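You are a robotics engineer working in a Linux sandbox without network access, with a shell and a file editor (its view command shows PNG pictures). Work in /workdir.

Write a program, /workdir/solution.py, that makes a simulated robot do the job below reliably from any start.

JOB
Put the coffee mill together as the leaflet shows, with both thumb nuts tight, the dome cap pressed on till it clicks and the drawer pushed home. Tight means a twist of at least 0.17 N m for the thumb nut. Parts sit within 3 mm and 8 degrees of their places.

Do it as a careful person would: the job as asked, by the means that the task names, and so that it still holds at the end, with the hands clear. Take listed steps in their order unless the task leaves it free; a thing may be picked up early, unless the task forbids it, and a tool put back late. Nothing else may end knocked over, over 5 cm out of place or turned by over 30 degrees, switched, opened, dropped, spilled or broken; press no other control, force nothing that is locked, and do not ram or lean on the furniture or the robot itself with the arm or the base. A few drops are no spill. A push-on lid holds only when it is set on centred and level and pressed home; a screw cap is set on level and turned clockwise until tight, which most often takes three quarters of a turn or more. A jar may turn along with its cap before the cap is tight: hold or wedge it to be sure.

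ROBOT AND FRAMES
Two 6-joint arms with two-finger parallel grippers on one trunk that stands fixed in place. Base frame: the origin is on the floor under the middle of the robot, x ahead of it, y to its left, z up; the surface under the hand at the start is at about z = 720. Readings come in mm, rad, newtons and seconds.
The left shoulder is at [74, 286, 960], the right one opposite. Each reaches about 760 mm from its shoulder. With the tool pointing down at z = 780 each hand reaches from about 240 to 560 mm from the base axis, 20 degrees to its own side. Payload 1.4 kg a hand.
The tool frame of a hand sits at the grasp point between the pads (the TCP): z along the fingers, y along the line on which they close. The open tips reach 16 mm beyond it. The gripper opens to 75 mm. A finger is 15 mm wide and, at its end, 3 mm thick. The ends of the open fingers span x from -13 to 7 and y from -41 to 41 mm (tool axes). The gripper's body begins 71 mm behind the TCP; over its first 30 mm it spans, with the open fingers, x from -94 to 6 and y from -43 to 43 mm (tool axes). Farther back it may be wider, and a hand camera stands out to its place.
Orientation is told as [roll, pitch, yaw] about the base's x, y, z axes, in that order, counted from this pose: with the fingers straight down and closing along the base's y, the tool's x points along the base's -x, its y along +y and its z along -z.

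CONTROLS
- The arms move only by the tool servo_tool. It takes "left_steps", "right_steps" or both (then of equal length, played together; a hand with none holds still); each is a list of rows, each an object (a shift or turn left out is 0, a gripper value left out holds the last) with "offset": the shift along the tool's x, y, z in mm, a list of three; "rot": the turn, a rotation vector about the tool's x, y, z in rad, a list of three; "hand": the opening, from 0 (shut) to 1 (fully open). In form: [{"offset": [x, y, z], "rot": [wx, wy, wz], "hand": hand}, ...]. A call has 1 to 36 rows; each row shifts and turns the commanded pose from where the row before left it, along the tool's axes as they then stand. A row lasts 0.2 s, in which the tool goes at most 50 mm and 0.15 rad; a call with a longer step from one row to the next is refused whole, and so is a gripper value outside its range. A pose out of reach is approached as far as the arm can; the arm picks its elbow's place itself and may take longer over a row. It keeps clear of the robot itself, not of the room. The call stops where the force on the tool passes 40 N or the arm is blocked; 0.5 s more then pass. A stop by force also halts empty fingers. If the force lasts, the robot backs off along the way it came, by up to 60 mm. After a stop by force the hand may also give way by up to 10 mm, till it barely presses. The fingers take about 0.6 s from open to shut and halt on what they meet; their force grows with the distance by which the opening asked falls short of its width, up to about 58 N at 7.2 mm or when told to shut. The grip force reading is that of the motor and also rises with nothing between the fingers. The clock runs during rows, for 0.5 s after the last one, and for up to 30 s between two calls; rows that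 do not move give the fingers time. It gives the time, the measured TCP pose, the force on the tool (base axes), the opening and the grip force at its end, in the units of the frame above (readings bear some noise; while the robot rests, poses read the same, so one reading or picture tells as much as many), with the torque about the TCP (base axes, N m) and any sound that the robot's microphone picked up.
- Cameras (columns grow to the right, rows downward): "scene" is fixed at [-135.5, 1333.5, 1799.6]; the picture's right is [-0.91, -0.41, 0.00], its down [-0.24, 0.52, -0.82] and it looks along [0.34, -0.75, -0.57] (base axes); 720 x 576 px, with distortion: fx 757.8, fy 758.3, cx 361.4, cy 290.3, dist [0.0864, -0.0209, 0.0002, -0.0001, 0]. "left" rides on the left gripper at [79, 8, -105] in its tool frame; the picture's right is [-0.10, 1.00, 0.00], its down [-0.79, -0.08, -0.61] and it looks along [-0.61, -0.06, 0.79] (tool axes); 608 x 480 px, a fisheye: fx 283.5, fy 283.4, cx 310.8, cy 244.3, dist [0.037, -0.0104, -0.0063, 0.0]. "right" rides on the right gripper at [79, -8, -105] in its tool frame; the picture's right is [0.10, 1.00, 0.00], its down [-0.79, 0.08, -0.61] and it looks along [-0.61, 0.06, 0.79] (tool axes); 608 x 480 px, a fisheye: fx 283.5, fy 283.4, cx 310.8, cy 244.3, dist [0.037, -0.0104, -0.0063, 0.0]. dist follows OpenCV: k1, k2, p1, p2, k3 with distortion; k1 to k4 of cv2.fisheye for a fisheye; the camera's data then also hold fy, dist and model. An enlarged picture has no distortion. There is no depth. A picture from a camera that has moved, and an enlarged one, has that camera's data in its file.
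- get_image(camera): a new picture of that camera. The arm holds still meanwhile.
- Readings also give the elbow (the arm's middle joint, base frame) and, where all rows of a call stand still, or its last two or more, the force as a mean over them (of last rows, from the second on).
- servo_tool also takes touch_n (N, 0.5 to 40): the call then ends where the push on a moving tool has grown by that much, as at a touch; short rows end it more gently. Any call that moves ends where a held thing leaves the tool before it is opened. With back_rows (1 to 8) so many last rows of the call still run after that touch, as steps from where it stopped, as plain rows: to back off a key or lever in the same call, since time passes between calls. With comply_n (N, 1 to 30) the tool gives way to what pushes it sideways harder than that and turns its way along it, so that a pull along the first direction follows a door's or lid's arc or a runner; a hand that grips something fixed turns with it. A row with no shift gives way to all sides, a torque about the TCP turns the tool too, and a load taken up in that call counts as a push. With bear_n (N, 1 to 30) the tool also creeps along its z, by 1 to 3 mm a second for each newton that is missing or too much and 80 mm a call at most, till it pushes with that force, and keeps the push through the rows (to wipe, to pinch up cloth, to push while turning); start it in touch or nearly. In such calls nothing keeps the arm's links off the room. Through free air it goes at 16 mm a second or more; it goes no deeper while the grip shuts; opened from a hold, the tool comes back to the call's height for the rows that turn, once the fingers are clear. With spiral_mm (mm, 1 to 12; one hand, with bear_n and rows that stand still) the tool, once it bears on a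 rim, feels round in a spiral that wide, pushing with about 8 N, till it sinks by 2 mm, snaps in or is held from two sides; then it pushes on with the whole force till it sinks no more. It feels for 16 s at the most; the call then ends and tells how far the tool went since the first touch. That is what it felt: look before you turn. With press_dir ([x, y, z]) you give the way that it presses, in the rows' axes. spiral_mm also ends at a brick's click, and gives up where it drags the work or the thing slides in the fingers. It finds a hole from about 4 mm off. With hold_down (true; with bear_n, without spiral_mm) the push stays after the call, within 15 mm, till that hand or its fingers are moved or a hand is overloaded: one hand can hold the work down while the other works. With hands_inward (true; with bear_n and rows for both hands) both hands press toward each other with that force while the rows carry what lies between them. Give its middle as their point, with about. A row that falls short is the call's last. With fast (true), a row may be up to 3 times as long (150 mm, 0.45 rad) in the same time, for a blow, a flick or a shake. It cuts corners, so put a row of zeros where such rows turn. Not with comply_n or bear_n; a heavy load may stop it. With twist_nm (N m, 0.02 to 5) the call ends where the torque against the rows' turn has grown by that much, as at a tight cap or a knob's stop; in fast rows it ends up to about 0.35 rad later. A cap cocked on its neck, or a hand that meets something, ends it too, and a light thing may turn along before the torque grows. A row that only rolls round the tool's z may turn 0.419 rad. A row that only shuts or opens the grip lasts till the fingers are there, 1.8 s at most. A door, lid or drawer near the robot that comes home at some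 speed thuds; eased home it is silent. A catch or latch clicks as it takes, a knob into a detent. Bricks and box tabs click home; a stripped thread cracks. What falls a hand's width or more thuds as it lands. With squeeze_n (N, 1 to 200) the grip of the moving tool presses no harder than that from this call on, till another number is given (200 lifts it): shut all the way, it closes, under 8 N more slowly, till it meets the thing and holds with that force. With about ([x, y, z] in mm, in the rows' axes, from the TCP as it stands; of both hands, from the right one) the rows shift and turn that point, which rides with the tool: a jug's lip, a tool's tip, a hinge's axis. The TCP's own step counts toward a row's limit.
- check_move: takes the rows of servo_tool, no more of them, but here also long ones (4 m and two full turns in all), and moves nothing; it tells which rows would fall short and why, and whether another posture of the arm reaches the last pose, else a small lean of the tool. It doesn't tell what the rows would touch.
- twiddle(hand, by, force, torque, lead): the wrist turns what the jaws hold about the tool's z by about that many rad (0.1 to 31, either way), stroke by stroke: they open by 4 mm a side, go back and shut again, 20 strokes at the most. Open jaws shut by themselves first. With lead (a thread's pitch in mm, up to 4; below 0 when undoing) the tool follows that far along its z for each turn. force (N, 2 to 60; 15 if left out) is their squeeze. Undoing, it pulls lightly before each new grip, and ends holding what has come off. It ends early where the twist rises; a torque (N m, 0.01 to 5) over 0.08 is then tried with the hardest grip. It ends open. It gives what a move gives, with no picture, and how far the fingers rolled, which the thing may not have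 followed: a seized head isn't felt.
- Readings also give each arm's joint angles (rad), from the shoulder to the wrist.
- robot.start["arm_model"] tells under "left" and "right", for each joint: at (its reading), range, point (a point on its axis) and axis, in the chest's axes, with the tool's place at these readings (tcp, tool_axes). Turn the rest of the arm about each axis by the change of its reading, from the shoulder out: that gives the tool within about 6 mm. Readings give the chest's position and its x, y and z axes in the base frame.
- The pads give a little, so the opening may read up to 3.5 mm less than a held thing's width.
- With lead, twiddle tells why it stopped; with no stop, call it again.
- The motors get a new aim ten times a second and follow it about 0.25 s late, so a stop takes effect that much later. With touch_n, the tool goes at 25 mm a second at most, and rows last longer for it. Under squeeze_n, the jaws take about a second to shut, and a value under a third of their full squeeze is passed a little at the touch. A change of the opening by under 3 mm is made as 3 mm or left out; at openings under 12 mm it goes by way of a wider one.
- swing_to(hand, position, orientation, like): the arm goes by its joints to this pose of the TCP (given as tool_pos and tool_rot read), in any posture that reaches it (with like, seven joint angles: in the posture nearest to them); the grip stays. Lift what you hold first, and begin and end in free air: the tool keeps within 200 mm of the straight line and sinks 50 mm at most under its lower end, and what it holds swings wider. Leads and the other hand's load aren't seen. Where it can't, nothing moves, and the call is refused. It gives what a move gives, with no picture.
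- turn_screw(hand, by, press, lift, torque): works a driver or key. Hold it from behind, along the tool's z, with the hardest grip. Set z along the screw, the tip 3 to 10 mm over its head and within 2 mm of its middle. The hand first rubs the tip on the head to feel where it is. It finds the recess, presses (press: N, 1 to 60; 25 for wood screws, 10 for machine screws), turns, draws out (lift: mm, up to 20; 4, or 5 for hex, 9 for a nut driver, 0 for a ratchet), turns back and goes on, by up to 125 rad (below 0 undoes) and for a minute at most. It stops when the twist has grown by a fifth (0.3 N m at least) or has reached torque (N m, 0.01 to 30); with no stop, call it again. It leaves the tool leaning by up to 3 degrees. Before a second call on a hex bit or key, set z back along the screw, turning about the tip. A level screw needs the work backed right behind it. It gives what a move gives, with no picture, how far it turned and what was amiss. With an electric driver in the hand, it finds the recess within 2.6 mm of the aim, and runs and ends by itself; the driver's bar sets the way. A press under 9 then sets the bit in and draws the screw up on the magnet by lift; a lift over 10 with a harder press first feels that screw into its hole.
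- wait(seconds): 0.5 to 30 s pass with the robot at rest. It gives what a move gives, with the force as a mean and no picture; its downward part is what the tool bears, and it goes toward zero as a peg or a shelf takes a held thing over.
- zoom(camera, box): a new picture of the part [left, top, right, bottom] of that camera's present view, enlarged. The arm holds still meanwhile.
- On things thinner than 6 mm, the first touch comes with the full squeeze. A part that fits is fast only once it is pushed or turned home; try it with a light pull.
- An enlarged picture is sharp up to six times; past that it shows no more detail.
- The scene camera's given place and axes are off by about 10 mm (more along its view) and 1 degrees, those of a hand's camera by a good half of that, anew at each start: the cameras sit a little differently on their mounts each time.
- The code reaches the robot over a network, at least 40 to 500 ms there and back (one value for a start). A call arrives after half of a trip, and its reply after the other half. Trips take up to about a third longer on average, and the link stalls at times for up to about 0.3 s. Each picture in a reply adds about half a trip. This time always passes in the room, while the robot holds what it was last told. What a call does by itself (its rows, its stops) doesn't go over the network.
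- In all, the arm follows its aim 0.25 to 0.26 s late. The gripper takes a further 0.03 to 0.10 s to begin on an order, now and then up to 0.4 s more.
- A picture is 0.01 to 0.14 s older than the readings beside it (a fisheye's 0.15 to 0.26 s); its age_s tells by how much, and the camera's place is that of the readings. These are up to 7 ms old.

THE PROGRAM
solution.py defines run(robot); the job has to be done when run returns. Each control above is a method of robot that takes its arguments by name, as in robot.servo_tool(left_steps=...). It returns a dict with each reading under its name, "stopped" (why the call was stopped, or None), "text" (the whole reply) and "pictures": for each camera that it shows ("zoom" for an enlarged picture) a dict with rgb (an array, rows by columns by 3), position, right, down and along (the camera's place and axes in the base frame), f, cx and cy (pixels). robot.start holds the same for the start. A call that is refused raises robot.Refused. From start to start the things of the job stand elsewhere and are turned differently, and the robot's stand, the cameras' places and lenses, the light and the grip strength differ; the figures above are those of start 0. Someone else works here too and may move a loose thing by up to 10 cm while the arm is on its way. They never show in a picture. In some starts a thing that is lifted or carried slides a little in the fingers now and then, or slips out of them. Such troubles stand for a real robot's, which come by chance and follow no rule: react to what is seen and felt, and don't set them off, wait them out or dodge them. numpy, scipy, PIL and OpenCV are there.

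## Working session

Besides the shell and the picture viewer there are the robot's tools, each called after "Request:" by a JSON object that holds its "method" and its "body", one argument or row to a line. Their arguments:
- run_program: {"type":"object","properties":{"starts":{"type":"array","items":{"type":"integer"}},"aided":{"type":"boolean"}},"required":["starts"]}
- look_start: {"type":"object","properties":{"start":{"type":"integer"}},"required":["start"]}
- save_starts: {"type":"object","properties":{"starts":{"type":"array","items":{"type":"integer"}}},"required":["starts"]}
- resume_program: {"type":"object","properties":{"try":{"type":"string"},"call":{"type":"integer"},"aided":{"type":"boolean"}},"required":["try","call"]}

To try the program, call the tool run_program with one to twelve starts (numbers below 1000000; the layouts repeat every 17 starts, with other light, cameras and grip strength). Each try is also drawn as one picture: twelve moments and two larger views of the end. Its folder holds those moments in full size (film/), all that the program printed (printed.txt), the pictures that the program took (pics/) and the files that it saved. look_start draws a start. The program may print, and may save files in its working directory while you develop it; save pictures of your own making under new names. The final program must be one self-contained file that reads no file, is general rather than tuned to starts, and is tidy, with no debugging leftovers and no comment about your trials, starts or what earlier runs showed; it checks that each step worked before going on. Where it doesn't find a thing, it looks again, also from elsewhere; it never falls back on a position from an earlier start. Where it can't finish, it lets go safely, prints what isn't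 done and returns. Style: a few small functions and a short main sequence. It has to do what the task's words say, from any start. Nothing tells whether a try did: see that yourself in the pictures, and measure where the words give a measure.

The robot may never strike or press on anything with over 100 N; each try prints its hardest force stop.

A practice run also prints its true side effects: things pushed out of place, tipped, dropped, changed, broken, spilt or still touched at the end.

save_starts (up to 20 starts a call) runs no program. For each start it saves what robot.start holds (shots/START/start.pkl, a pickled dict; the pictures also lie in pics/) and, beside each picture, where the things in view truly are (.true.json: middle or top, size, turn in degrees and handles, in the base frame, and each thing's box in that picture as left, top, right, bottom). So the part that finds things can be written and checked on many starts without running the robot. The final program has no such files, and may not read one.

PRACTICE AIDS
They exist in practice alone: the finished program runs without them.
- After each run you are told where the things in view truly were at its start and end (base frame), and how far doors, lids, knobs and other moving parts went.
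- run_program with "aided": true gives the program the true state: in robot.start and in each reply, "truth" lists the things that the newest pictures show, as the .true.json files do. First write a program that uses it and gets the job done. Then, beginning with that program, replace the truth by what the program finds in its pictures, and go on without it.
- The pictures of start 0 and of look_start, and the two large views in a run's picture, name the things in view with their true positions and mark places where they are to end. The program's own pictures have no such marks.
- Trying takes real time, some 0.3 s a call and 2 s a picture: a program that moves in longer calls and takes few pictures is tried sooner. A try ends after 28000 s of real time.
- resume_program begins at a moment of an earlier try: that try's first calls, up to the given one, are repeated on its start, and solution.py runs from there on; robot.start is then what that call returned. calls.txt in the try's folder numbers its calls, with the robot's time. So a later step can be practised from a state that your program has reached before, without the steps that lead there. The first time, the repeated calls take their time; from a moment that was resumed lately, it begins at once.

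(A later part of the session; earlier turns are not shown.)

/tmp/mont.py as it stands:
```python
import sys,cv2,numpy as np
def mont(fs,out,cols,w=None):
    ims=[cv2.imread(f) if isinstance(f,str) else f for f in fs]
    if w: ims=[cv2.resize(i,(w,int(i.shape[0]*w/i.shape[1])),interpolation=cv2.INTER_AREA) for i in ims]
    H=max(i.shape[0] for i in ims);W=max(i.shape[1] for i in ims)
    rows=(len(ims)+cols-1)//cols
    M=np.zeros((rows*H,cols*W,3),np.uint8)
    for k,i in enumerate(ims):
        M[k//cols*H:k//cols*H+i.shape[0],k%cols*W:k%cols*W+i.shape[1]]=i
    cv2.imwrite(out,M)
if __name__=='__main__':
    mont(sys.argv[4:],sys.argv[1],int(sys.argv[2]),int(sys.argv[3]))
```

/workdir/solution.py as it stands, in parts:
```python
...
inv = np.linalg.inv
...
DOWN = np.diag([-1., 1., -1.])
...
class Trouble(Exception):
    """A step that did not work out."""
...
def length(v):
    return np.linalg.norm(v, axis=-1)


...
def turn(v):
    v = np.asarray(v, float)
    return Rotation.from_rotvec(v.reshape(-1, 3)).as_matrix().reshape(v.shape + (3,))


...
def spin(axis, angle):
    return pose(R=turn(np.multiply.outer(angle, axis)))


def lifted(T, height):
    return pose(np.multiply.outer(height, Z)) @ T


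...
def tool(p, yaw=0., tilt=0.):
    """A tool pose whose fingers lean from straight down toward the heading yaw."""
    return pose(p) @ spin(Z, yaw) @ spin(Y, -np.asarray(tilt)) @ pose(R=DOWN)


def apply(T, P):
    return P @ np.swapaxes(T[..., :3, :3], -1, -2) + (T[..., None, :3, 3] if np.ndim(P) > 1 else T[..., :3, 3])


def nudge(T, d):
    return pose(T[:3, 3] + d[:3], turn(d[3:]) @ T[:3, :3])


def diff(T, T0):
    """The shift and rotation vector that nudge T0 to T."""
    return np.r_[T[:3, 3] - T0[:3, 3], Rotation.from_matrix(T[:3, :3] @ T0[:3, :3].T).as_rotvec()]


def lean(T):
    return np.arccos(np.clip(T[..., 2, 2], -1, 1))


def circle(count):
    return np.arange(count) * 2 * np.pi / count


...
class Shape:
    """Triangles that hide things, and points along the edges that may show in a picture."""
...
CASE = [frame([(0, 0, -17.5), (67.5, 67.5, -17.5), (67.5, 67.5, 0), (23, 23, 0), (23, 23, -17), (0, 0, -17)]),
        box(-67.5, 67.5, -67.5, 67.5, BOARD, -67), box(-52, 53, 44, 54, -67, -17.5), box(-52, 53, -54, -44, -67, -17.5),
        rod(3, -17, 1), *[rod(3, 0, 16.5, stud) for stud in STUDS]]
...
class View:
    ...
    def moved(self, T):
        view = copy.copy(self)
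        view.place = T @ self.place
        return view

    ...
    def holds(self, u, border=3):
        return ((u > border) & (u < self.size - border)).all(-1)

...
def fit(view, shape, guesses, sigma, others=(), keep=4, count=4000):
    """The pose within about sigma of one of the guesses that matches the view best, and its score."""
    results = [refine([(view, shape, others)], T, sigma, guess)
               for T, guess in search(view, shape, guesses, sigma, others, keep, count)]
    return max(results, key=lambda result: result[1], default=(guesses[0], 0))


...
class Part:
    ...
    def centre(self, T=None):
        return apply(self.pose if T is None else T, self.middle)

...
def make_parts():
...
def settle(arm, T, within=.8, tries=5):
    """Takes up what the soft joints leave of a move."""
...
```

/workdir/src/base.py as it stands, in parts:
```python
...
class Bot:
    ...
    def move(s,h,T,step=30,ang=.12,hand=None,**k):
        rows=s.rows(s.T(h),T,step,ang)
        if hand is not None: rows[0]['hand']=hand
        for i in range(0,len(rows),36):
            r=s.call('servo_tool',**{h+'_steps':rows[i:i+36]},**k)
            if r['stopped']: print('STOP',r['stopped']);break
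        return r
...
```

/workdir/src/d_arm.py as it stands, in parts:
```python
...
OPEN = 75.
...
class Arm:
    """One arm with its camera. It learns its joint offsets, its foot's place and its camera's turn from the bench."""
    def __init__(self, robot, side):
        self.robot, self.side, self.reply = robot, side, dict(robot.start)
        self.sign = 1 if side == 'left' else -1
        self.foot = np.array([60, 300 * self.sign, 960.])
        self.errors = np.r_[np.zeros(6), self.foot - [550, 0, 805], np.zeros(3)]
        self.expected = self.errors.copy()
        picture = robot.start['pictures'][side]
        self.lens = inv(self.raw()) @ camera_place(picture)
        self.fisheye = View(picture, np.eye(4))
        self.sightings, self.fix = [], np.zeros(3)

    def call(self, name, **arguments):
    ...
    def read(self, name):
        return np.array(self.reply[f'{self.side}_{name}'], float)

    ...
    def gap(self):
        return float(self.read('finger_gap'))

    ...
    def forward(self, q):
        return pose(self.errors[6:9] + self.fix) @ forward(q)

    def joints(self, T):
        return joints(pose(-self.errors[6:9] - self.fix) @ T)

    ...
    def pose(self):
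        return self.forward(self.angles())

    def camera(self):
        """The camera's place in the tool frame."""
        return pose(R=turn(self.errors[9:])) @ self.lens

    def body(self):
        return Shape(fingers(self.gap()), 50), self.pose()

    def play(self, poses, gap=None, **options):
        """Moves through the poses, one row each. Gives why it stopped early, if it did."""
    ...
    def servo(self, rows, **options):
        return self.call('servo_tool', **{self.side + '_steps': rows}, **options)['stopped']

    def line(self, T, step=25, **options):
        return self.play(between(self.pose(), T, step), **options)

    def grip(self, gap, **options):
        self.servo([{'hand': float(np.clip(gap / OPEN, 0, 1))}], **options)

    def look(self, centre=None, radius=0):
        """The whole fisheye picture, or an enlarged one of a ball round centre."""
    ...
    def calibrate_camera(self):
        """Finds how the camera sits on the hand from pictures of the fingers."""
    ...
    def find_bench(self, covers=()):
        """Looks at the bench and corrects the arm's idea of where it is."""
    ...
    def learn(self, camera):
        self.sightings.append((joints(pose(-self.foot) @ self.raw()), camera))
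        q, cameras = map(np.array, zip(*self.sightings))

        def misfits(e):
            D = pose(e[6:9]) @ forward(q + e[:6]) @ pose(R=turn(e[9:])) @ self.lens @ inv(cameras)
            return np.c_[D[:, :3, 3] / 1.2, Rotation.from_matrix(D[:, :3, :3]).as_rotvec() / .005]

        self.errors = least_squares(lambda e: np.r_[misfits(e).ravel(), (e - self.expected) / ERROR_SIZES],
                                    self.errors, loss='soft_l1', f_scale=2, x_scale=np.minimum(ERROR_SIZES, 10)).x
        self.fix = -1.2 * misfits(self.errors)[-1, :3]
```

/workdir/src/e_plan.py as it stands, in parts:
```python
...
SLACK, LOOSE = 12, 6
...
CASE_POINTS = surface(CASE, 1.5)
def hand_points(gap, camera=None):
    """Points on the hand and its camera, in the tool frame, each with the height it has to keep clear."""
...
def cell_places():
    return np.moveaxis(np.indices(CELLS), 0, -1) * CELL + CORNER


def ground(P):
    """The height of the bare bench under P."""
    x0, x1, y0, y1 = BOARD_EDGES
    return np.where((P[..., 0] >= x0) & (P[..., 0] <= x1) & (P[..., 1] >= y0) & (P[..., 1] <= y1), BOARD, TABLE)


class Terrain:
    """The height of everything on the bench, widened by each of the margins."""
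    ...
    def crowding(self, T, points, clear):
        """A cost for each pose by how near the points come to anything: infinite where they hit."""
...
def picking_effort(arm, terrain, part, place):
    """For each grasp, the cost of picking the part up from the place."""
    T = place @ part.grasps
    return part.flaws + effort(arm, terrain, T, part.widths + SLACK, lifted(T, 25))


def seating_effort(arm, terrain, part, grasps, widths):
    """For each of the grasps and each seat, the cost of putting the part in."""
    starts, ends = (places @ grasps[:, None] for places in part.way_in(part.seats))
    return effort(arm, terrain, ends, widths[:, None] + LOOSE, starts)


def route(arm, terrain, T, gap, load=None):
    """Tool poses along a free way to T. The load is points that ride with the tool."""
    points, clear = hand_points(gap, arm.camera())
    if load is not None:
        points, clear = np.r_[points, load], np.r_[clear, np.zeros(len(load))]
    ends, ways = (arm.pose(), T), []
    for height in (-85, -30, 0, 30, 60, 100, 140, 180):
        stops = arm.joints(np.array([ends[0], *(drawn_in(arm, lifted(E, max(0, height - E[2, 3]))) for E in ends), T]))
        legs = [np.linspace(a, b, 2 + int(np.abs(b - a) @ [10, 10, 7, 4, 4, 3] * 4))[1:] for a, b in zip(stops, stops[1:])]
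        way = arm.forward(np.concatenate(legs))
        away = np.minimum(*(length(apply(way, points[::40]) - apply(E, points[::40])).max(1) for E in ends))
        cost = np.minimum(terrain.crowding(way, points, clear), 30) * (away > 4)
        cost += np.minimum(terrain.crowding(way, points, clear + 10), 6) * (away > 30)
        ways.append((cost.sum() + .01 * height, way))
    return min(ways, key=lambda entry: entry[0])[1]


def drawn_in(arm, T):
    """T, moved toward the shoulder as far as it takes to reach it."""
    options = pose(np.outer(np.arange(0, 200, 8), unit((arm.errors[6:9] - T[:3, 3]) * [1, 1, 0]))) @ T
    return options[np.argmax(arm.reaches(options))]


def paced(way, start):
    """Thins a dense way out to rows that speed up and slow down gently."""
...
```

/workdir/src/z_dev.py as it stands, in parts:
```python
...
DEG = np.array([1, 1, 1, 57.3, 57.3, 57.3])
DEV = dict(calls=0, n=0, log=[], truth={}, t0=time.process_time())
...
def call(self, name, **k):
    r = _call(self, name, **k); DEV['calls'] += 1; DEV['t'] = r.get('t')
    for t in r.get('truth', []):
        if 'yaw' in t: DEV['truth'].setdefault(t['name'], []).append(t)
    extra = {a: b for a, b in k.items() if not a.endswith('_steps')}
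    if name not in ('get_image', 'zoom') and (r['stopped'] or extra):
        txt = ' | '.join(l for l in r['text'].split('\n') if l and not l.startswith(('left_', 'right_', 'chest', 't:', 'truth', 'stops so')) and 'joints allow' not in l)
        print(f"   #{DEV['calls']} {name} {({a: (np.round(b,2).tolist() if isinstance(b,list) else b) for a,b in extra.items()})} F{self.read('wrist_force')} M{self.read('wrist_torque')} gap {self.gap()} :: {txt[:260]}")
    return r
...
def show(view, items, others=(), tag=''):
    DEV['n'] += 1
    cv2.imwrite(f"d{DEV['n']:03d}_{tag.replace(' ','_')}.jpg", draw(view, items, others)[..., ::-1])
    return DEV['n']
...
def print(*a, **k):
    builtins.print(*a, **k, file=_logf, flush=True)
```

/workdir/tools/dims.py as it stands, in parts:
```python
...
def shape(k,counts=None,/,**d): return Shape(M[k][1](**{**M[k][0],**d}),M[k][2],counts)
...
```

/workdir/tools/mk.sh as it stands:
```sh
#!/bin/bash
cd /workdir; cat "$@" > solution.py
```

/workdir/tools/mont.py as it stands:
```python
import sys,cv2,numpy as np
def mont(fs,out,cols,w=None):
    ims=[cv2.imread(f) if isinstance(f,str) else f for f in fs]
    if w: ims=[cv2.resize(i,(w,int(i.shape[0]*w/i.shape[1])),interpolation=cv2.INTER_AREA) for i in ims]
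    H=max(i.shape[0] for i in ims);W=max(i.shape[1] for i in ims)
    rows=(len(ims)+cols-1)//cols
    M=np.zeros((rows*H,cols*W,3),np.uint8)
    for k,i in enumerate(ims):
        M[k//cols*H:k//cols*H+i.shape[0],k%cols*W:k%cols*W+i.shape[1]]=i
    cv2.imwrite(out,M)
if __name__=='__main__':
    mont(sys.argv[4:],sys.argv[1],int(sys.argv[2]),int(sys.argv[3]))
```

```bash
cd /workdir
python3 - <<'EOF'
import re
p='/workdir/src/d_arm.py';s=open(p).read()
s=s.replace("        self.sightings, self.fix = [], np.zeros(3)\n","        self.sightings = []\n")
s=s.replace("self.errors[6:9] + self.fix","self.errors[6:9]").replace("-self.errors[6:9] - self.fix","-self.errors[6:9]")
s=s.replace("        self.fix = -1.2 * misfits(self.errors)[-1, :3]\n","        return length(misfits(self.errors)[:, :3]) * 1.2\n")
s=s.replace('''    def grip(self, gap, **options):''','''    def settle(self, T, within=.8, tries=6):
        """Goes straight to T and takes up what the soft joints leave of the move. Gives the distance that is left."""
        for k in range(tries + 1):
            error = diff(T, self.pose())
            left = length(error[:3] * [1, 1, .7])
            if k == tries or (left < within and length(error[3:]) < .015 * max(1, within)):
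                return left
            if self.line(nudge(self.pose(), error * (1 if left > 3 else .7)), 10):
                raise Trouble('the hand met something')

    def along(self, direction):
        """A direction of the bench frame in the tool's axes."""
        return (direction @ self.pose()[:3, :3]).tolist()

    def bear(self, force, direction=-Z, rows=3, **options):
        self.servo([{}] * rows, bear_n=force, press_dir=self.along(direction), **options)

    def relax(self, direction=-Z):
        """Takes the push off: a touch stop sets the command back to where the tool is."""
        self.servo([{'offset': self.along(2 * direction)}] * 6, touch_n=.5)

    def grip(self, gap, **options):''')
open(p,'w').write(s)

p='/workdir/src/e_plan.py';s=open(p).read()
a=s.index('def route(');b=s.index('def drawn_in')
s=s[:a]+'''def route(arm, terrain, T, gap, load):
    """A free way to T in three legs of tool poses: up, across and down. The load is points that ride with the tool."""
    points, clear = hand_points(gap, arm.camera())
    points, clear = np.r_[points, load], np.r_[clear, np.zeros(len(load))]
    start, ways = arm.pose(), []
    for height in range(-60, 221, 20):
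        stops = arm.joints(np.array([start, *(drawn_in(arm, lifted(E, max(0, height - E[2, 3]))) for E in (start, T)), T]))
        legs = [arm.forward(np.linspace(a, b, 2 + int(np.abs(b - a) @ [40, 40, 28, 16, 16, 12]))[1:])
                for a, b in zip(stops, stops[1:])]
        cost = np.minimum(terrain.crowding(legs[1], points, clear + 20), 30).sum() + .01 * height
        ways.append((cost, legs))
        if cost < 2.5:
            break
    return min(ways, key=lambda entry: entry[0])[1]


'''+s[b:]
open(p,'w').write(s)
EOF
cat > src/g_work.py <<'EOF'


# ---------------------------------------------------------------- the bench and what is on it

class Workshop:
    """The two arms and what is known of the bench."""

    def __init__(self, robot):
        self.left, self.right = Arm(robot, 'left'), Arm(robot, 'right')
        self.parts = make_parts()
        self.heights = ground(cell_places())
        self.case, self.mill = np.eye(4), Shape(CASE, 3, least=100)

    def part(self, name):
        return next(p for p in self.parts if p.name == name)

    def terrain(self, without=None):
        things = [apply(p.pose, p.points) for p in self.parts if p.pose is not None and p is not without]
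        stand = cell_places()[..., 0] < self.right.errors[6] + 105
        return Terrain(np.where(stand, 95, self.heights), np.concatenate([apply(self.case, CASE_POINTS), *things]))

    def covers(self, arm, without=None):
        """The things that may hide others."""
        return [arm.body(), *((p.shape, p.pose) for p in self.parts if p.pose is not None and p is not without)]

    def travel(self, arm, T, gap=None, part=None):
        """Moves the hand to T, over whatever is in the way. The part is the one that it holds."""
        load = np.zeros((0, 3)) if part is None else apply(part.in_hand, part.points[::1 + len(part.points) // 300])
        up, across, down = route(arm, self.terrain(part), T, max(arm.gap(), gap or 0), load)
        arm.settle(up[-1], 6)
        if arm.play(paced(across, arm.pose()) + paced(down, across[-1]) * (len(down) > 1), gap):
            raise Trouble('the hand was stopped on its way')

    def see_mill(self, arm, held=None):
        """Looks where the case stands now."""
        view = arm.look()
        others = [arm.body(), *((p.shape, p.pose) for p in self.parts if p.pose is not None and not p.mounted and p is not held)]
        if held:
            others.append((held.shape, arm.pose() @ held.in_hand))
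        T, score = fit(view, self.mill, [self.case], (5, 5, 2, .01, .01, .04), others)
        n = show(view, [(self.mill, T)], others, 'mill'); print(f' d{n} mill score {score:.2f}', diff(T, np.eye(4)) * DEG)
        if score < .5:
            raise Trouble('the case is not where it was')
        self.case = T
        for part in self.parts:
            if part.mounted:
                part.pose = T @ part.seat

    def mark_mounted(self, part):
        part.mounted, part.seat = True, inv(self.case) @ part.pose
        self.mill = Shape(self.mill.solids + [apply(part.seat, g) for g in part.shape.solids], 3, least=100)
EOF
cat > old/x6.py <<'EOF'
def yaw_of(T): return np.arctan2(T[1,0],T[0,0])
def park(shop,arm): shop.travel(arm,tool([-220,arm.sign*400,220],arm.sign*.2,.3))
def calibrate(shop):
    L,R=shop.left,shop.right
    for arm in(L,R): park(shop,arm)
    for arm in(R,L):
        s=arm.sign
        for k,(p,yaw,tilt) in enumerate((([-200,200,190],-.3,.2),([-150,130,120],-1.0,0.),([-170,20,100],.3,.1),([-60,200,130],-1.2,.3),([-30,20,70],-.5,.7))):
            T=drawn_in(arm,tool(np.array(p)*[1,s,1],yaw*s,tilt));shop.travel(arm,T)
            if k==0: print('cam',arm.calibrate_camera(),arm.lens[:3,3])
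            print(arm.find_bench(),end=' ')
        print(arm.errors[:6]*57,arm.errors[6:9],arm.errors[9:]*57)
        if arm is R: park(shop,arm)
def from_truth(shop):
    tr=DEV['truth'];case=np.array([*tr['coffee mill case'][0]['centre'][:2],805.])
    for p in shop.parts:
        ts={tuple(t['centre']):t for n,l in tr.items() if n.split()[-1]==p.name for t in l};ts=sorted(ts.values(),key=lambda t:t['centre'])
        t=ts[-1 if p.name=='nut' and p.seats[0,0,3]>0 else 0];y=np.radians(t['yaw']+(0 if p.name=='crank' else 90));p.guesses=[]
        for tl in [np.zeros(3)] if t['tilt']<2 else [np.radians(t['tilt'])*np.array([np.cos(a),np.sin(a),0]) for a in circle(12)]:
            for dy in ([0] if p.name!='collar' else [0,.13,.26,.39]):
                R=turn(tl)@turn([0,0,y+dy]);p.guesses.append(pose(t['centre']-case-R@p.middle,R))
        p.pose=p.guesses[0]
def see(shop,arm,part,guesses,sigma,tag):
    v=arm.look(part.centre(guesses[0]),part.radius+12);others=[*shop.covers(arm,part),(Shape(CASE,50),shop.case)]
    T,s=fit(v,part.shape,guesses,sigma,others,count=4000*min(4,len(guesses)))
    n=show(v,[(part.shape,T)],others,part.name+' '+tag);print(f' d{n} {part.name} {tag} score {s:.2f}',(inv(shop.case)@T)[:3,3],'lean',round(lean(T)*57,1),'yaw',round(yaw_of(inv(shop.case)@T)*57.3,1),'moved',diff(T,guesses[0])*DEG)
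    return T,s
def see_held(shop,arm,part,tag):
    P=arm.pose();v=arm.look(part.centre(P@part.in_hand),part.radius+12).moved(inv(P));others=[(s,inv(P)@T) for s,T in[*shop.covers(arm,part),(Shape(CASE,50),shop.case)]]
    T,s=fit(v,part.shape,[part.in_hand],(2,1,2,.02,.06,.02),others)
    n=show(v,[(part.shape,T)],others,part.name+' '+tag);print(f' d{n} held {part.name} {tag} score {s:.2f} moved',diff(T,part.in_hand)*DEG,'world',(arm.pose()@T)[:3,3],round(lean(arm.pose()@T)*57,1))
    part.in_hand=T;return s
def pick(shop,arm,part):
    c=part.centre();az=np.arctan2(*(c-arm.errors[6:9])[1::-1])
    if len(part.guesses)>1:
        shop.travel(arm,drawn_in(arm,tool(c+(60+part.radius)*Z,az,.3)),OPEN)
        part.pose,s=see(shop,arm,part,part.guesses,(5,5,4,.06,.06,.06),'first')
    t=time.process_time();terrain=shop.terrain(part)
    cost=picking_effort(arm,terrain,part,part.pose)
    i=np.argsort(cost)[:600];i=i[np.isfinite(cost[i])]
    total=cost[i,None]+seating_effort(arm,terrain,part,part.grasps[i],part.widths[i],shop.case)
    a,k=np.unravel_index(total.argmin(),total.shape);G,w=part.grasps[i[a]],part.widths[i[a]];part.seat=part.seats[k]
    print('plan',part.name,len(i),'cost',cost[i[a]],part.flaws[i[a]],total.min(),'G',G[:3,3],'tilt',np.degrees(np.arccos(-G[2,2])).round(),'w',w,'yaw',np.degrees(yaw_of(part.pose@G@pose(R=DOWN))).round(),np.degrees(yaw_of(part.seat@G@pose(R=DOWN))).round(),'t',round(time.process_time()-t,1))
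    if not np.isfinite(total.min()): raise Trouble('no grasp')
    shop.travel(arm,lifted(part.pose@G,30),w+SLACK+4)
    def keep(T,old):
        return T if len(part.seats)<24 else T@spin(Z,-yaw_of(inv(old)@T))
    T,s=see(shop,arm,part,[part.pose],(4,4,3,.03,.03,.05),'hover');part.pose=keep(T,part.pose)
    arm.settle(lifted(part.pose@G,22),2.5);arm.settle(part.pose@G,1.2)
    for k in range(3):
        T,s=see(shop,arm,part,[part.pose],(2,2,1.5,.02,.02,.03),'at');part.pose=keep(T,part.pose)
        e=diff(arm.pose(),part.pose@G);print('   off',e*DEG)
        if length(e[:3])<2:break
        arm.settle(part.pose@G,1.2)
    part.in_hand=inv(arm.pose())@part.pose;part.width=w
    arm.grip(0);print('   gap',arm.gap(),arm.read('finger_force'))
    arm.settle(lifted(arm.pose(),30),6);see_held(shop,arm,part,'lifted')
def align(shop,arm,part,offset,within=.8):
    for k in range(4):
        shop.see_mill(arm,part)
        if k==0: see_held(shop,arm,part,'above')
        goal=shop.case@pose(offset)@part.seat
        e=diff(arm.pose()@part.in_hand,goal);print('   align',e*DEG)
        if length(e[:2])<within and abs(e[2])<2.5: break
        arm.settle(goal@inv(part.in_hand),within*.8)
def where(shop,arm,part): return diff(arm.pose()@part.in_hand,shop.case@part.seat)*DEG
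def feel(shop,arm,part,force=8,**k):
    arm.bear(force,**k);print('   at',where(shop,arm,part))
def release(shop,arm,part,rise=25):
    part.pose=arm.pose()@part.in_hand
    arm.grip(part.width+LOOSE);print('   opened',where(shop,arm,part));arm.settle(lifted(arm.pose(),rise),5);shop.see_mill(arm)
    part.pose,s=see(shop,arm,part,[part.pose],(3,3,4,.05,.05,.05),'released')
def carry(shop,arm,part,offset):
    shop.travel(arm,shop.case@pose(offset)@part.seat@inv(part.in_hand),part=part)
def checkpoint(shop,name):
    for a in(shop.left,shop.right): a.reply={k:v for k,v in a.reply.items() if k!='pictures'}
    pickle.dump((pack(shop),DEV['calls']),open(f'cp_{name}.pkl','wb'));print('CHECKPOINT',name,DEV['calls'])
def pack(shop):
    return dict(case=shop.case,heights=shop.heights,arms=[{k:v for k,v in a.__dict__.items() if k not in('robot','fisheye')} for a in(shop.left,shop.right)],parts=[{k:v for k,v in p.__dict__.items() if k in('pose','mounted','in_hand','seat','width','guesses')} for p in shop.parts])
def restore(robot,path):
    d,DEV['calls']=pickle.load(open(path,'rb'));st=robot.start
    class Fake: start=pickle.load(open('/workdir/shots/0/start.pkl','rb'))
    shop=Workshop(Fake);shop.heights=d['heights'];shop.case=d['case']
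    for a,v in zip((shop.left,shop.right),d['arms']): a.__dict__.update(v);a.robot=robot
    for p,v in zip(shop.parts,d['parts']):
        p.__dict__.update(v)
        if p.mounted: shop.mark_mounted(p)
    return shop
def drawer_in(shop):
    arm,part=shop.left,shop.parts[0]
    pick(shop,arm,part);carry(shop,arm,part,[-116,0,30]);arm.settle(shop.case@pose([-116,0,7])@part.seat@inv(part.in_hand),2)
    align(shop,arm,part,[-116,0,6],1.2);checkpoint(shop,'drawer')
    for x in(-100,-85,-62):
        arm.settle(shop.case@pose([x,0,5])@part.seat@inv(part.in_hand),1.2,3);print('   x',x,where(shop,arm,part),arm.read('wrist_force'))
    arm.settle(shop.case@pose([-62,0,0])@part.seat@inv(part.in_hand),2,2)
    release(shop,arm,part,45)
    knob=np.array([-29.,0,24]);R=tool([0,0,0],-.35,.7)
    at=lambda x: pose(apply(shop.case@pose([x,0,0])@part.seat,knob))@R@pose([5,0,-13])
    shop.travel(arm,lifted(at(-75),30),0);arm.settle(at(-75),2);checkpoint(shop,'push')
    for x in(-50,-25,-10,-3,1,4,8):
        arm.settle(at(x),1.5,2);print('   push',x,diff(arm.pose(),at(x))[:3],arm.read('wrist_force'),arm.reply['text'][-200:] if 'sound' in arm.reply['text'] or 'hear' in arm.reply['text'] else '')
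        if x>-20:
            shop.see_mill(arm);part.pose,s=see(shop,arm,part,[shop.case@pose([min(x,0),0,0])@part.seat],(4,2,2,.02,.05,.03),'pushed')
    arm.settle(at(-30),5);shop.mark_mounted(part)
def simple(shop,arm,part,low,deep=3):
    pick(shop,arm,part);carry(shop,arm,part,part.rise*Z+8*Z);align(shop,arm,part,part.rise*Z);checkpoint(shop,part.name)
    for k in range(4):
        feel(shop,arm,part,spiral_mm=4)
        if where(shop,arm,part)[2]<deep:break
    arm.relax();print('   relaxed',where(shop,arm,part));see_held(shop,arm,part,'in')
    release(shop,arm,part);shop.mark_mounted(part)
EOF
python3 - <<'EOF'
p='/workdir/src/e_plan.py';s=open(p).read()
s=s.replace("def seating_effort(arm, terrain, part, grasps, widths):","def seating_effort(arm, terrain, part, grasps, widths, case):").replace("starts, ends = (places @ grasps[:, None]","starts, ends = (case @ places @ grasps[:, None]")
open(p,'w').write(s)
p='/workdir/src/z_dev.py';s=open(p).read()
s=s.replace("if name not in ('get_image', 'zoom') and (r['stopped'] or extra):","DEV['keys'] = DEV.get('keys', set()); new = set(r) - DEV['keys']; DEV['keys'] |= new\n    if new and DEV['calls'] > 8: print('   NEW KEYS', {a: str(r[a])[:200] for a in new})\n    if name not in ('get_image', 'zoom') and (r['stopped'] or extra or any(w in r['text'] for w in ('sound', 'hear', 'micro'))):")
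s=s.replace("l.startswith(('left_', 'right_', 'chest', 't:', 'truth', 'stops so')) and 'joints allow' not in l)","l.startswith(('left_', 'right_', 'chest', 't:', 'truth', 'stops so')) and 'joints allow' not in l and 'allow a turn' not in l)")
s=s.replace("if not a.endswith('_steps')}","if not a.endswith('_steps') and a != 'press_dir'}")
open(p,'w').write(s)
EOF
cat > /tmp/m.py <<'EOF'
def run(robot):
    shop=Workshop(robot);calibrate(shop);from_truth(shop);checkpoint(shop,'cal')
    try: drawer_in(shop)
    except Trouble as e: print('TROUBLE',e)
    park(shop,shop.left)
    for part in shop.parts[1:4]: simple(shop,shop.right,part,0)
    park(shop,shop.right);checkpoint(shop,'prehopper')
    simple(shop,shop.left,shop.parts[4],0)
    park(shop,shop.left);checkpoint(shop,'end')
EOF
tools/mk.sh src/[a-g]_*.py src/z_dev.py old/x6.py /tmp/m.py; python3 -c "import ast;ast.parse(open('/workdir/solution.py').read())"
```

```text
(no output)
```

Request:
{"method": "run_program", "body": {
  "starts": [5,12],
  "aided": true
}}

```text
start 5: the program ran to its end; ended at 565 s after 250 calls; force stops 3, the hardest at 40 N; side effects: none; picture: runs/011_start5/film.png
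truly, at the start (base frame, mm): brass bush middle [389.0, -94.0, 725.0], turned -6.0 degrees; ring burr middle [646.0, -291.0, 746.0], turned -40.0 degrees; burr spindle middle [575.0, -205.0, 777.0], turned -174.0 degrees; bean hopper middle [515.0, 98.0, 758.0], turned -90.0 degrees; notched collar middle [484.0, -349.0, 736.0], turned -157.0 degrees; mill crank middle [468.0, -266.0, 747.0], turned -90.0 degrees; grounds drawer middle [513.0, 284.0, 754.0], turned -42.0 degrees; thumb nut middle [514.0, -168.0, 739.0], turned -40.0 degrees; thumb nut middle [405.0, -257.0, 727.0], turned -135.0 degrees; dome cap middle [404.0, -325.0, 728.0], turned -156.0 degrees; coffee mill case middle [585.0, -65.0, 777.0], turned -90.0 degrees; mill board middle [550.0, -65.0, 726.0], turned -90.0 degrees
truly, at the end (base frame, mm): burr spindle middle [636.0, -55.0, 817.0], turned -72.0 degrees; bean hopper middle [608.0, -66.0, 846.0], turned -92.0 degrees; notched collar middle [487.0, -349.0, 736.0], turned -157.0 degrees; mill crank middle [471.0, -266.0, 747.0], turned -90.0 degrees; grounds drawer middle [489.0, -67.0, 758.0], turned -104.0 degrees; thumb nut middle [517.0, -168.0, 739.0], turned -40.0 degrees; thumb nut middle [405.0, -257.0, 727.0], turned -135.0 degrees; dome cap middle [404.0, -325.0, 728.0], turned -156.0 degrees; teal gym shorts middle [659.0, -574.0, 754.0], its own corners (two of the hem, then the upper outer ends) [[613.0, -564.0, 721.0], [622.0, -693.0, 721.0], [726.0, -693.0, 725.0], [752.0, -544.0, 722.0]], the middle of its top edge [679.0, -650.0, 721.0], 18% lying open

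start 12: the program crashed; ended at 351 s after 219 calls; force stops 0; side effects: cm spindle is still touched; picture: runs/011_start12/film.png
truly, at the start (base frame, mm): brass bush middle [434.0, 7.0, 737.0], turned 138.0 degrees; ring burr middle [474.0, -340.0, 746.0], turned -94.0 degrees; burr spindle middle [468.0, -271.0, 777.0], turned -10.0 degrees; bean hopper middle [465.0, 148.0, 758.0], turned -90.0 degrees; notched collar middle [395.0, -323.0, 736.0], turned -176.0 degrees; mill crank middle [554.0, -159.0, 747.0], turned 144.0 degrees; grounds drawer middle [417.0, 373.0, 749.0], turned -83.0 degrees; thumb nut middle [325.0, -191.0, 727.0], turned 23.0 degrees; thumb nut middle [428.0, -202.0, 739.0], turned 120.0 degrees; dome cap middle [359.0, -251.0, 728.0], turned -24.0 degrees; coffee mill case middle [535.0, -15.0, 777.0], turned -90.0 degrees; mill board middle [500.0, -15.0, 726.0], turned -90.0 degrees
truly, at the end (base frame, mm): brass bush middle [563.0, -9.0, 793.0], turned 165.0 degrees; ring burr middle [566.0, -5.0, 820.0], turned -106.0 degrees; burr spindle middle [561.0, -11.0, 879.0], turned 2.0 degrees; bean hopper middle [466.0, 149.0, 758.0], turned -90.0 degrees; notched collar middle [396.0, -322.0, 736.0], turned -176.0 degrees; mill crank middle [555.0, -158.0, 747.0], turned 144.0 degrees; grounds drawer middle [524.0, -13.0, 762.0], turned -91.0 degrees; thumb nut middle [325.0, -191.0, 727.0], turned 23.0 degrees; thumb nut middle [429.0, -201.0, 739.0], turned 120.0 degrees; dome cap middle [359.0, -251.0, 728.0], turned -24.0 degrees; coffee mill case middle [553.0, -13.0, 777.0], turned -89.0 degrees; mill board middle [501.0, -14.0, 726.0], turned -90.0 degrees; coffee mill leaflet middle [755.0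, 243.0, 853.0], turned -93.0 degrees
Traceback (most recent call last):
  File "solution.py", line 925, in run
    for part in shop.parts[1:4]: simple(shop,shop.right,part,0)
                                 ~~~~~~^^^^^^^^^^^^^^^^^^^^^^^^
  File "solution.py", line 914, in simple
    pick(shop,arm,part);carry(shop,arm,part,part.rise*Z+8*Z);align(shop,arm,part,part.rise*Z);checkpoint(shop,part.name)
                                                             ~~~~~^^^^^^^^^^^^^^^^^^^^^^^^^^^
  File "solution.py", line 873, in align
    arm.settle(goal@inv(part.in_hand),within*.8)
    ~~~~~~~~~~^^^^^^^^^^^^^^^^^^^^^^^^^^^^^^^^^^
  File "solution.py", line 456, in settle
    raise Trouble('the hand met something')
<run_path>.Trouble: the hand met something
```

```bash
cd /workdir; cat runs/011_start12/log.txt | cut -c1-260
```

```text
cam True [ 74.15  -9.99 -99.28]
True True True True True [-0.64  0.2   0.05  1.13  1.36  3.84] [-472.08 -284.55  156.37] [-0.1  -0.33 -0.3 ]
   NEW KEYS {'1.97 times; it has an f, cx and cy of its own': ''}
cam True [ 71.1    9.31 -97.53]
True True True True True [-0.37  0.05  0.93 -1.66  2.43  1.87] [-479.04  314.23  159.43] [-0.01 -0.55 -0.07]
CHECKPOINT cal 31
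   NEW KEYS {'1.86 times; it has an f, cx and cy of its own': ''}
 d1 drawer first score 0.75 [-151.87  385.27  -76.37] lean 9.6 yaw 7.3 moved [ -2.1   -2.28   1.72 -18.57  -1.3    0.22]
plan drawer 186 cost 0.937162650346204 0.4013166753682934 1.8019298775922237 G [18.32 40.2  36.76] tilt 36.0 w 3.5 yaw 14.0 0.0 t 0.0
   NEW KEYS {'0.85 times; it has an f, cx and cy of its own': ''}
 d2 drawer hover score 0.75 [-152.46  384.73  -78.64] lean 8.8 yaw 7.6 moved [-0.59 -0.55 -2.27  0.84 -0.05  0.27]
   NEW KEYS {'1.06 times; it has an f, cx and cy of its own': ''}
 d3 drawer at score 0.73 [-153.38  383.49  -77.84] lean 8.6 yaw 7.6 moved [-0.92 -1.24  0.8   0.2  -0.23  0.02]
   off [ 2.13  1.15 -1.6  -0.08  0.19 -0.15]
   NEW KEYS {'1.09 times; it has an f, cx and cy of its own': ''}
 d4 drawer at score 0.72 [-153.3   383.36  -77.74] lean 8.5 yaw 7.5 moved [ 0.08 -0.13  0.11  0.07  0.13 -0.13]
   off [-0.83  0.05 -0.18 -0.01 -0.16  0.16]
   gap 3.2 53.0
 d5 held drawer lifted score 0.74 moved [ 0.04  0.07 -0.09 -0.15  0.05 -0.07] world [-157.71  381.55  -49.68] 8.6
 d6 mill score 0.88 [-1.39  0.1   2.41 -0.44 -0.64 -0.11]
 d7 held drawer above score 0.77 moved [-0.07  0.05  0.3  -0.58 -0.61 -0.36] world [-165.76   -0.24  -61.14] 0.8
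   align [ 2.93 -0.17 -0.67  0.54 -0.13  0.97]
 d8 mill score 0.89 [-1.22 -0.31  3.22 -0.57 -0.66 -0.24]
   align [-0.31 -0.62 -0.53  0.07 -0.13  0.06]
CHECKPOINT drawer 61
   x -100 [-99.79   0.6    3.55   0.09   0.03   0.05] [-1.9  1.9  0.6]
   x -85 [-89.08   0.57   3.62   0.33   0.76  -0.81] [-3.7  0.4  3. ]
   x -62 [-62.34  -5.05   3.16  -1.09  -0.11  -0.56] [-13.1   1.2  10.5]
   opened [-35.95  -5.41  10.06  -3.01  -4.35   3.71]
 d9 mill score 0.90 [11.45 -5.34  2.54 -0.48 -0.46  5.88]
   NEW KEYS {'0.83 times; it has an f, cx and cy of its own': ''}
 d10 drawer released score 0.76 [-128.12   15.01  -64.21] lean 1.2 yaw -11.6 moved [-2.95  1.38 -1.17  0.31  0.3  -5.09]
CHECKPOINT push 81
   push -50 [-7.25 -2.33 -2.35] [-4.   0.4  1.2] 
   push -25 [ -2.57 -10.38   1.58] [-2.2 -5.6 -1.2] 
   push -10 [6.75 2.48 5.36] [-1.3 -3.7  2.5] 
 d11 mill score 0.76 [17.15  3.9   2.4  -0.46 -0.29  2.24]
   NEW KEYS {'1.83 times; it has an f, cx and cy of its own': ''}
 d12 drawer pushed score 0.73 [-78.55   2.94 -65.76] lean 2.8 yaw -1.5 moved [-16.66   2.3    1.14   0.48   3.16  -1.51]
   push -3 [ -3.44 -11.02   2.88] [-6.8 -3.5  2.6] 
 d13 mill score 0.84 [18.64  6.74  2.17 -0.3  -0.35  2.49]
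   NEW KEYS {'1.85 times; it has an f, cx and cy of its own': ''}
 d14 drawer pushed score 0.63 [-59.81   3.95 -67.7 ] lean 1.5 yaw -0.1 moved [-4.98  3.74 -0.75  0.44  1.86 -0.15]
   push 1 [ 4.91 -8.54 10.13] [-5.6 -8.1  3.9] 
 d15 mill score 0.85 [18.9   7.4   1.41  0.34 -0.65  2.32]
   NEW KEYS {'1.78 times; it has an f, cx and cy of its own': ''}
 d16 drawer pushed score 0.72 [-64.61   2.76 -65.3 ] lean 1.6 yaw -1.2 moved [-12.73   2.23   1.57   0.3   -0.81  -1.19]
   push 4 [  1.9  -10.04   7.97] [ -6.5 -10.3   6. ] 
 d17 mill score 0.87 [18.86  9.02  0.7   0.41 -0.42  2.3 ]
   NEW KEYS {'1.75 times; it has an f, cx and cy of its own': ''}
 d18 drawer pushed score 0.72 [-64.74   2.24 -65.49] lean 3.1 yaw -1.4 moved [-12.83   1.71   1.43   0.25   3.49  -1.38]
   NEW KEYS {'stops so far': '1', 'stopped in row 2 (left hand)': 'the arm was blocked (hand on something outside); the commanded pose is now the measured one'}
   #103 servo_tool {} F[-2.1  2.   0.4] M[-0.06 -0.04  0.02] gap 0.0 :: stopped in row 2 (left hand): the arm was blocked (hand on something outside); the commanded pose is now the measured one
TROUBLE the hand met something
plan bush 236 cost 2.22941410916102 2.048594899825649 3.826374102357957 G [ 1.24 -4.63 18.61] tilt 30.0 w 16 yaw -27.0 0.0 t 0.2
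   NEW KEYS {'6.16 times; it has an f, cx and cy of its own': ''}
 d19 bush hover score 0.92 [-116.56   17.06  -71.27] lean 0.4 yaw -134.6 moved [ 3.23 -0.1   1.67  0.13 -0.42 -0.26]
   NEW KEYS {'6.50 times; it has an f, cx and cy of its own': ''}
 d20 bush at score 0.89 [-117.16   16.65  -70.59] lean 0.2 yaw -134.6 moved [-0.59 -0.43  0.67 -0.13  0.24 -0.27]
   off [ 0.57 -0.63 -1.08 -0.09 -0.48 -0.15]
   gap 14.6 52.9
 d21 held bush lifted score 0.91 moved [-0.31 -0.21 -0.04  0.36 -0.27 -0.14] world [-99.72  19.33 -47.47] 1.2
 d22 mill score 0.88 [18.94 -1.66  1.7  -0.09 -0.49  0.95]
   NEW KEYS {'6.44 times; it has an f, cx and cy of its own': ''}
 d23 held bush above score 0.98 moved [-0.02 -0.    0.07  0.14  0.07  0.13] world [19.3  10.13 25.35] 1.2
   align [ 0.41 11.77 17.15  0.75 -0.45  1.02]
 d24 mill score 0.82 [18.66 -1.7   1.91 -0.08 -0.59  0.92]
   align [ 0.77  0.05  0.19  0.    0.27 -0.  ]
CHECKPOINT bush 123
   NEW KEYS {'stopped in row 3 (right hand)': 'it sank and bears again, or is held from two sides; the commanded pose is now the measured one', 'the right tool went since the first touch': '[2.9, 0.5, -19.2]'}
   #124 servo_tool {'bear_n': 8, 'spiral_mm': 4} F[ 2.6  0.5 -0.6] M[ 0.   -0.02 -0.01] gap 14.3 :: the right tool went since the first touch: [2.9, 0.5, -19.2] | stopped in row 3 (right hand): it sank and bears again, or is held from two sides; the commanded 
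   at [ 8.72  5.05  1.99  0.95 -1.59 -0.25]
   NEW KEYS {'stopped in row 2 (right hand)': "the force on the tool changed by as much as was asked; the commanded pose now lies on the row's line, as far along as the tool got"}
   #125 servo_tool {'touch_n': 0.5} F[-1.  -1.1 -1.2] M[ 0.03 -0.02  0.03] gap 14.3 :: stopped in row 2 (right hand): the force on the tool changed by as much as was asked; the commanded pose now lies on the row's line, as far along as the tool got
   relaxed [ 8.53  5.44  1.49  0.94 -1.59 -0.25]
 d25 held bush in score 0.85 moved [ 0.1  -0.03 -0.35 -0.11  0.19  0.06] world [ 27.1    3.69 -13.85] 2.2
   opened [ 7.96  5.91  1.74  1.07 -1.4  -0.12]
 d26 mill score 0.86 [17.08  0.75  1.52 -0.23 -0.43  1.1 ]
   NEW KEYS {'6.19 times; it has an f, cx and cy of its own': ''}
 d27 bush released score 0.85 [  9.48   3.83 -16.73] lean 0.7 yaw -105.3 moved [-0.49  1.01 -1.3  -0.8   1.31  0.09]
plan burr 600 cost 0.7321105056860608 0.55129129635069 0.9135049884022571 G [-2.4  -4.15 33.11] tilt 30.0 w 42 yaw 56.0 60.0 t 0.2
   NEW KEYS {'2.95 times; it has an f, cx and cy of its own': ''}
 d28 burr hover score 0.83 [ -87.2  -324.47  -75.75] lean 0.2 yaw -4.9 moved [-2.29 -0.63 -0.49  0.01  0.22  0.21]
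   NEW KEYS {'2.85 times; it has an f, cx and cy of its own': ''}
 d29 burr at score 0.88 [ -87.56 -325.09  -75.63] lean 0.0 yaw -4.5 moved [-0.35 -0.62  0.12  0.01 -0.21  0.43]
   off [ 0.23  1.22 -0.51  0.05  0.24 -0.04]
   gap 40.8 53.6
   NEW KEYS {'2.83 times; it has an f, cx and cy of its own': ''}
 d30 held burr lifted score 0.57 moved [ 2.86  1.46  2.82 -1.08  0.45  1.76] world [ -61.84 -328.16  -44.27] 1.4
 d31 mill score 0.83 [18.43  0.8   1.99  0.43 -0.22  1.36]
   NEW KEYS {'2.82 times; it has an f, cx and cy of its own': ''}
 d32 held burr above score 0.56 moved [-0.04  0.01  0.06  0.82  0.07  1.43] world [19.58 -3.55 31.41] 1.1
   align [ 1.18 -4.28 20.92 -1.21 -0.61 -2.01]
 d33 mill score 0.85 [19.27 -0.63  3.8   0.6  -0.35  1.17]
   align [-1.08  1.14 -2.15 -0.06  0.32  0.25]
 d34 mill score 0.85 [18.58  0.23  2.28  0.59 -0.33  1.26]
   align [ 1.16 -1.12  1.85  0.   -0.06 -0.25]
 d35 mill score 0.85 [17.24  1.4   1.96  0.56 -0.31  1.37]
   align [ 1.55 -0.46  2.17  0.07 -0.15  0.02]
CHECKPOINT burr 172
   #173 servo_tool {'bear_n': 8, 'spiral_mm': 4} F[-2.1 -2.8  7.3] M[0.13 0.16 0.04] gap 40.5 :: the right tool went since the first touch: [0.6, 0.6, -0.4]
   at [10.25  7.78 15.81  6.13 -7.28  0.74]
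   #174 servo_tool {'bear_n': 8, 'spiral_mm': 4} F[-7.3 -3.8  7.5] M[0.16 0.1  0.03] gap 40.5 :: the right tool went since the first touch: [0.1, 0.1, 0.0]
   at [10.14  8.29 15.46  6.08 -7.58 -0.48]
   #175 servo_tool {'bear_n': 8, 'spiral_mm': 4} F[ 0.1 -2.  10. ] M[0.13 0.25 0.06] gap 40.5 :: the right tool went since the first touch: [-0.1, -0.1, 0.0]
   at [10.55  8.22 16.19  6.   -8.34 -0.67]
   #176 servo_tool {'bear_n': 8, 'spiral_mm': 4} F[ 1.9  0.2 10.1] M[ 0.12  0.31 -0.06] gap 40.5 :: the right tool went since the first touch: [0.2, 0.1, 0.0]
   at [10.79  8.6  15.97  6.4  -8.75 -0.41]
   #177 servo_tool {'touch_n': 0.5} F[ 0.4 -0.4 -1.2] M[ 0.07 -0.03  0.02] gap 40.5 :: stopped in row 2 (right hand): the force on the tool changed by as much as was asked; the commanded pose now lies on the row's line, as far along as the tool got
   relaxed [12.56  9.17 19.02  6.86 -8.98 -0.56]
 d36 held burr in score 0.56 moved [ 0.6   0.16 -0.6  -0.51  1.28 -0.35] world [29.35 10.07  3.52] 10.6
   opened [12.11  8.23 19.35  5.66 -8.19  0.02]
 d37 mill score 0.84 [18.13  2.72  1.71  0.33 -0.3   1.4 ]
   NEW KEYS {'2.87 times; it has an f, cx and cy of its own': ''}
 d38 burr released score 0.56 [12.08  7.89  0.2 ] lean 0.7 yaw -5.3 moved [ 0.66  0.84 -1.51 -5.39  8.43 -5.19]
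plan spindle 600 cost 0.49705807368668137 0.31623886435131143 0.6918019053270481 G [-1.71  6.37 53.43] tilt 30.0 w 9.6 yaw 5.0 15.0 t 0.1
   NEW KEYS {'2.17 times; it has an f, cx and cy of its own': ''}
 d39 spindle hover score 0.87 [ -94.34 -258.97  -70.96] lean 2.1 yaw 79.6 moved [-2.48 -2.06  1.79  0.01 -2.07  1.04]
   NEW KEYS {'2.08 times; it has an f, cx and cy of its own': ''}
 d40 spindle at score 0.85 [ -93.7  -258.93  -71.75] lean 2.3 yaw 77.6 moved [ 0.64  0.05 -0.79  0.15 -0.27 -2.07]
   off [ 0.6  -0.46  1.09 -0.11  0.06  2.11]
   gap 8.9 53.8
   NEW KEYS {'2.09 times; it has an f, cx and cy of its own': ''}
 d41 held spindle lifted score 0.84 moved [-0.21 -0.12 -0.27 -0.63 -0.15 -0.67] world [ -70.82 -258.48  -43.09] 2.0
 d42 mill score 0.79 [20.32  0.81  2.63  0.35 -0.48  1.05]
 d43 held spindle above score 0.78 moved [ 0.29 -0.31  0.37 -0.45  2.16 -1.57] world [19.88  0.46 32.09] 1.7
   align [-0.28 -0.23 10.97 -1.52  1.71  2.17]
 d44 mill score 0.77 [17.79  1.86 -1.07  0.38 -0.16  1.34]
   align [ 4.94  1.82 10.65  0.41 -1.29 -0.05]
 d45 mill score 0.76 [16.35  2.19 -4.    0.21  0.27  1.31]
   align [ 5.56  2.17 10.49  0.73 -1.74 -0.05]
 d46 mill score 0.75 [ 12.15   1.   -12.02  -0.32   1.26   1.51]
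   align [ 6.91  3.14 10.26  0.91 -1.8  -0.09]
   #219 servo_tool {} F[-1.1 -0.7  0. ] M[ 0.03 -0.13 -0.01] gap 9.2 :: stopped in row 2 (right hand): the arm was blocked; the commanded pose is now the measured one
```

```bash
cd /workdir; python3 tools/mont.py v/a.png 4 480 runs/011_start12/d00[4589]*.jpg runs/011_start12/d01[0148]*.jpg; python3 - <<'EOF'
p='/workdir/src/z_dev.py';s=open(p).read()
a=s.index("DEV['keys'] = DEV.get");b=s.index("    if name not in ('get_image'")
s=s[:a].rstrip()+"\n"+s[b:]
open(p,'w').write(s)
EOF
grep -v NEW runs/011_start5/log.txt | cut -c1-220 | head -48
```

```text
cam True [  76.87  -10.82 -102.5 ]
True True True True True [-1.2   0.12  0.58 -0.24  2.49 -1.55] [-525.46 -236.84  158.43] [ 0.02 -0.5   0.  ]
cam True [  82.34    6.03 -108.66]
True True True True True [-0.19  0.93 -0.11 -1.91  1.79  2.2 ] [-533.68  365.88  161.98] [-0.08 -0.33  0.02]
CHECKPOINT cal 31
plan drawer 113 cost 0.8660839026143131 0.4013166753682934 1.7308511298603328 G [18.32 40.2  36.76] tilt 36.0 w 3.5 yaw 48.0 0.0 t 0.0
 d1 drawer hover score 0.78 [-94.69 331.48 -73.56] lean 1.6 yaw 47.8 moved [-1.28  6.26 -0.81  1.38 -0.75 -0.17]
 d2 drawer at score 0.72 [-95.34 329.46 -73.47] lean 1.3 yaw 47.6 moved [-0.65 -2.02  0.09 -0.28  0.14 -0.27]
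   off [-0.06  2.52 -1.05  0.6   0.06  0.34]
 d3 drawer at score 0.72 [-95.3  329.45 -73.79] lean 1.1 yaw 47.6 moved [ 0.04 -0.01 -0.33 -0.08  0.08 -0.01]
   off [-0.2  -0.54 -0.13  0.17  0.04  0.04]
   gap 3.2 50.9
 d4 held drawer lifted score 0.72 moved [-0.8  -0.3   0.77  0.07 -0.22  0.24] world [-98.54 329.59 -46.86] 0.9
 d5 mill score 0.88 [-1.1  -0.4   3.64 -0.39 -0.65 -0.26]
 d6 held drawer above score 0.72 moved [ 0.3   0.38 -0.72 -0.74 -0.64 -0.08] world [-168.94    0.69  -60.46] 0.6
   align [-0.55  0.75 -1.19  0.82  0.16  0.55]
CHECKPOINT drawer 53
   x -100 [-99.38  -1.01   4.    -0.18  -0.11  -0.14] [0.4 0.4 0.3]
   x -85 [-89.38   1.45   3.25   0.49   0.79  -0.66] [-4.5  2.6  2.6]
   x -62 [-82.53   6.51   0.27   2.14   3.73  -2.02] [-18.    6.9  10.8]
   #65 servo_tool {} F[ 1.  -1.7 -0.6] M[ 0.02  0.14 -0.04] gap 9.9 :: stopped in row 1 (left hand): the force on the tool passed its limit at 40 N (the readings are from after the stop); the commanded pose is now the me
   opened [-52.33  -2.48  -1.56  -1.36  -0.89   0.75]
 d7 mill score 0.83 [ 7.92 -0.67  2.97 -0.4  -0.63 -0.89]
 d8 drawer released score 0.71 [-138.03    4.54  -72.56] lean 6.5 yaw -12.0 moved [  2.47  -0.45  -6.64  -2.61  -8.78 -10.96]
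   #74 servo_tool {} F[ 1.3 -1.5 -0.7] M[0.1  0.   0.02] gap 0.0 :: stopped in row 2 (left hand): the force on the tool passed its limit at 40 N (the readings are from after the stop); the commanded pose is now the measu
TROUBLE the hand met something
plan bush 345 cost 2.2294141091610173 2.0485948998256474 3.824126276986711 G [-1.24  4.63 18.61] tilt 30.0 w 16 yaw 9.0 30.0 t 0.2
 d9 bush hover score 0.92 [-205.98  -30.83  -84.57] lean 0.2 yaw 83.8 moved [-1.57  0.09  1.32  0.11 -0.11 -1.05]
 d10 bush at score 0.92 [-207.38  -30.43  -84.18] lean 0.1 yaw 85.2 moved [-1.4   0.42  0.37 -0.18  0.14  0.33]
   off [ 0.59 -0.5  -0.99  0.26 -0.16 -0.13]
   gap 14.4 51.6
 d11 held bush lifted score 0.97 moved [ 0.2  -0.43 -0.2  -0.13 -0.14 -0.02] world [-200.76  -30.7   -59.93] 0.3
 d12 mill score 0.90 [ 8.92 -2.77  1.14  0.02 -0.42 -1.17]
 d13 held bush above score 0.91 moved [-0.03 -0.01  0.02  0.   -0.27  0.03] world [ 8.33  0.1  22.68] 1.1
   align [-0.55  2.87 15.04 -0.11 -0.64  0.2 ]
 d14 mill score 0.89 [ 7.74 -1.1   1.58  0.11 -0.44 -1.01]
   align [ 1.51 -1.33 -0.37 -0.16 -0.   -0.1 ]
 d15 mill score 0.88 [ 8.78 -2.55  2.39  0.11 -0.43 -1.1 ]
   align [ 0.47  0.25  0.78  0.3  -0.39 -0.08]
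CHECKPOINT bush 102
   #103 servo_tool {'bear_n': 8, 'spiral_mm': 4} F[-1.9  0.8  9.5] M[-0.04 -0.11 -0.05] gap 14.4 :: the right tool went since the first touch: [-0.2, 0.4, -0.7]
   at [ 9.16  4.4   7.93  2.54 -4.41  1.68]
   #104 servo_tool {'bear_n': 8, 'spiral_mm': 4} F[0.8 0.2 0.1] M[ 0.   -0.04 -0.01] gap 14.4 :: the right tool went since the first touch: [-0.2, 1.3, -9.8] | stopped in row 3 (right hand): the force on the tool passed 
   at [ 9.58  6.85  0.97  4.44 -5.55  1.09]
   #105 servo_tool {'touch_n': 0.5} F[-2.9 -1.3 -0.5] M[ 0.03 -0.04  0.07] gap 14.4 :: stopped in row 2 (right hand): the force on the tool changed by as much as was asked; the commanded pose now lies on the row's line, 
   relaxed [ 8.98  6.78 -0.08  4.18 -5.5   0.96]
 d16 held bush in score 0.77 moved [-0.41  0.06 -0.06 -0.16  2.62  0.07] world [ 18.12   4.46 -14.89] 4.7
   opened [ 7.05  6.52  0.91  3.02 -2.69  1.2 ]
```

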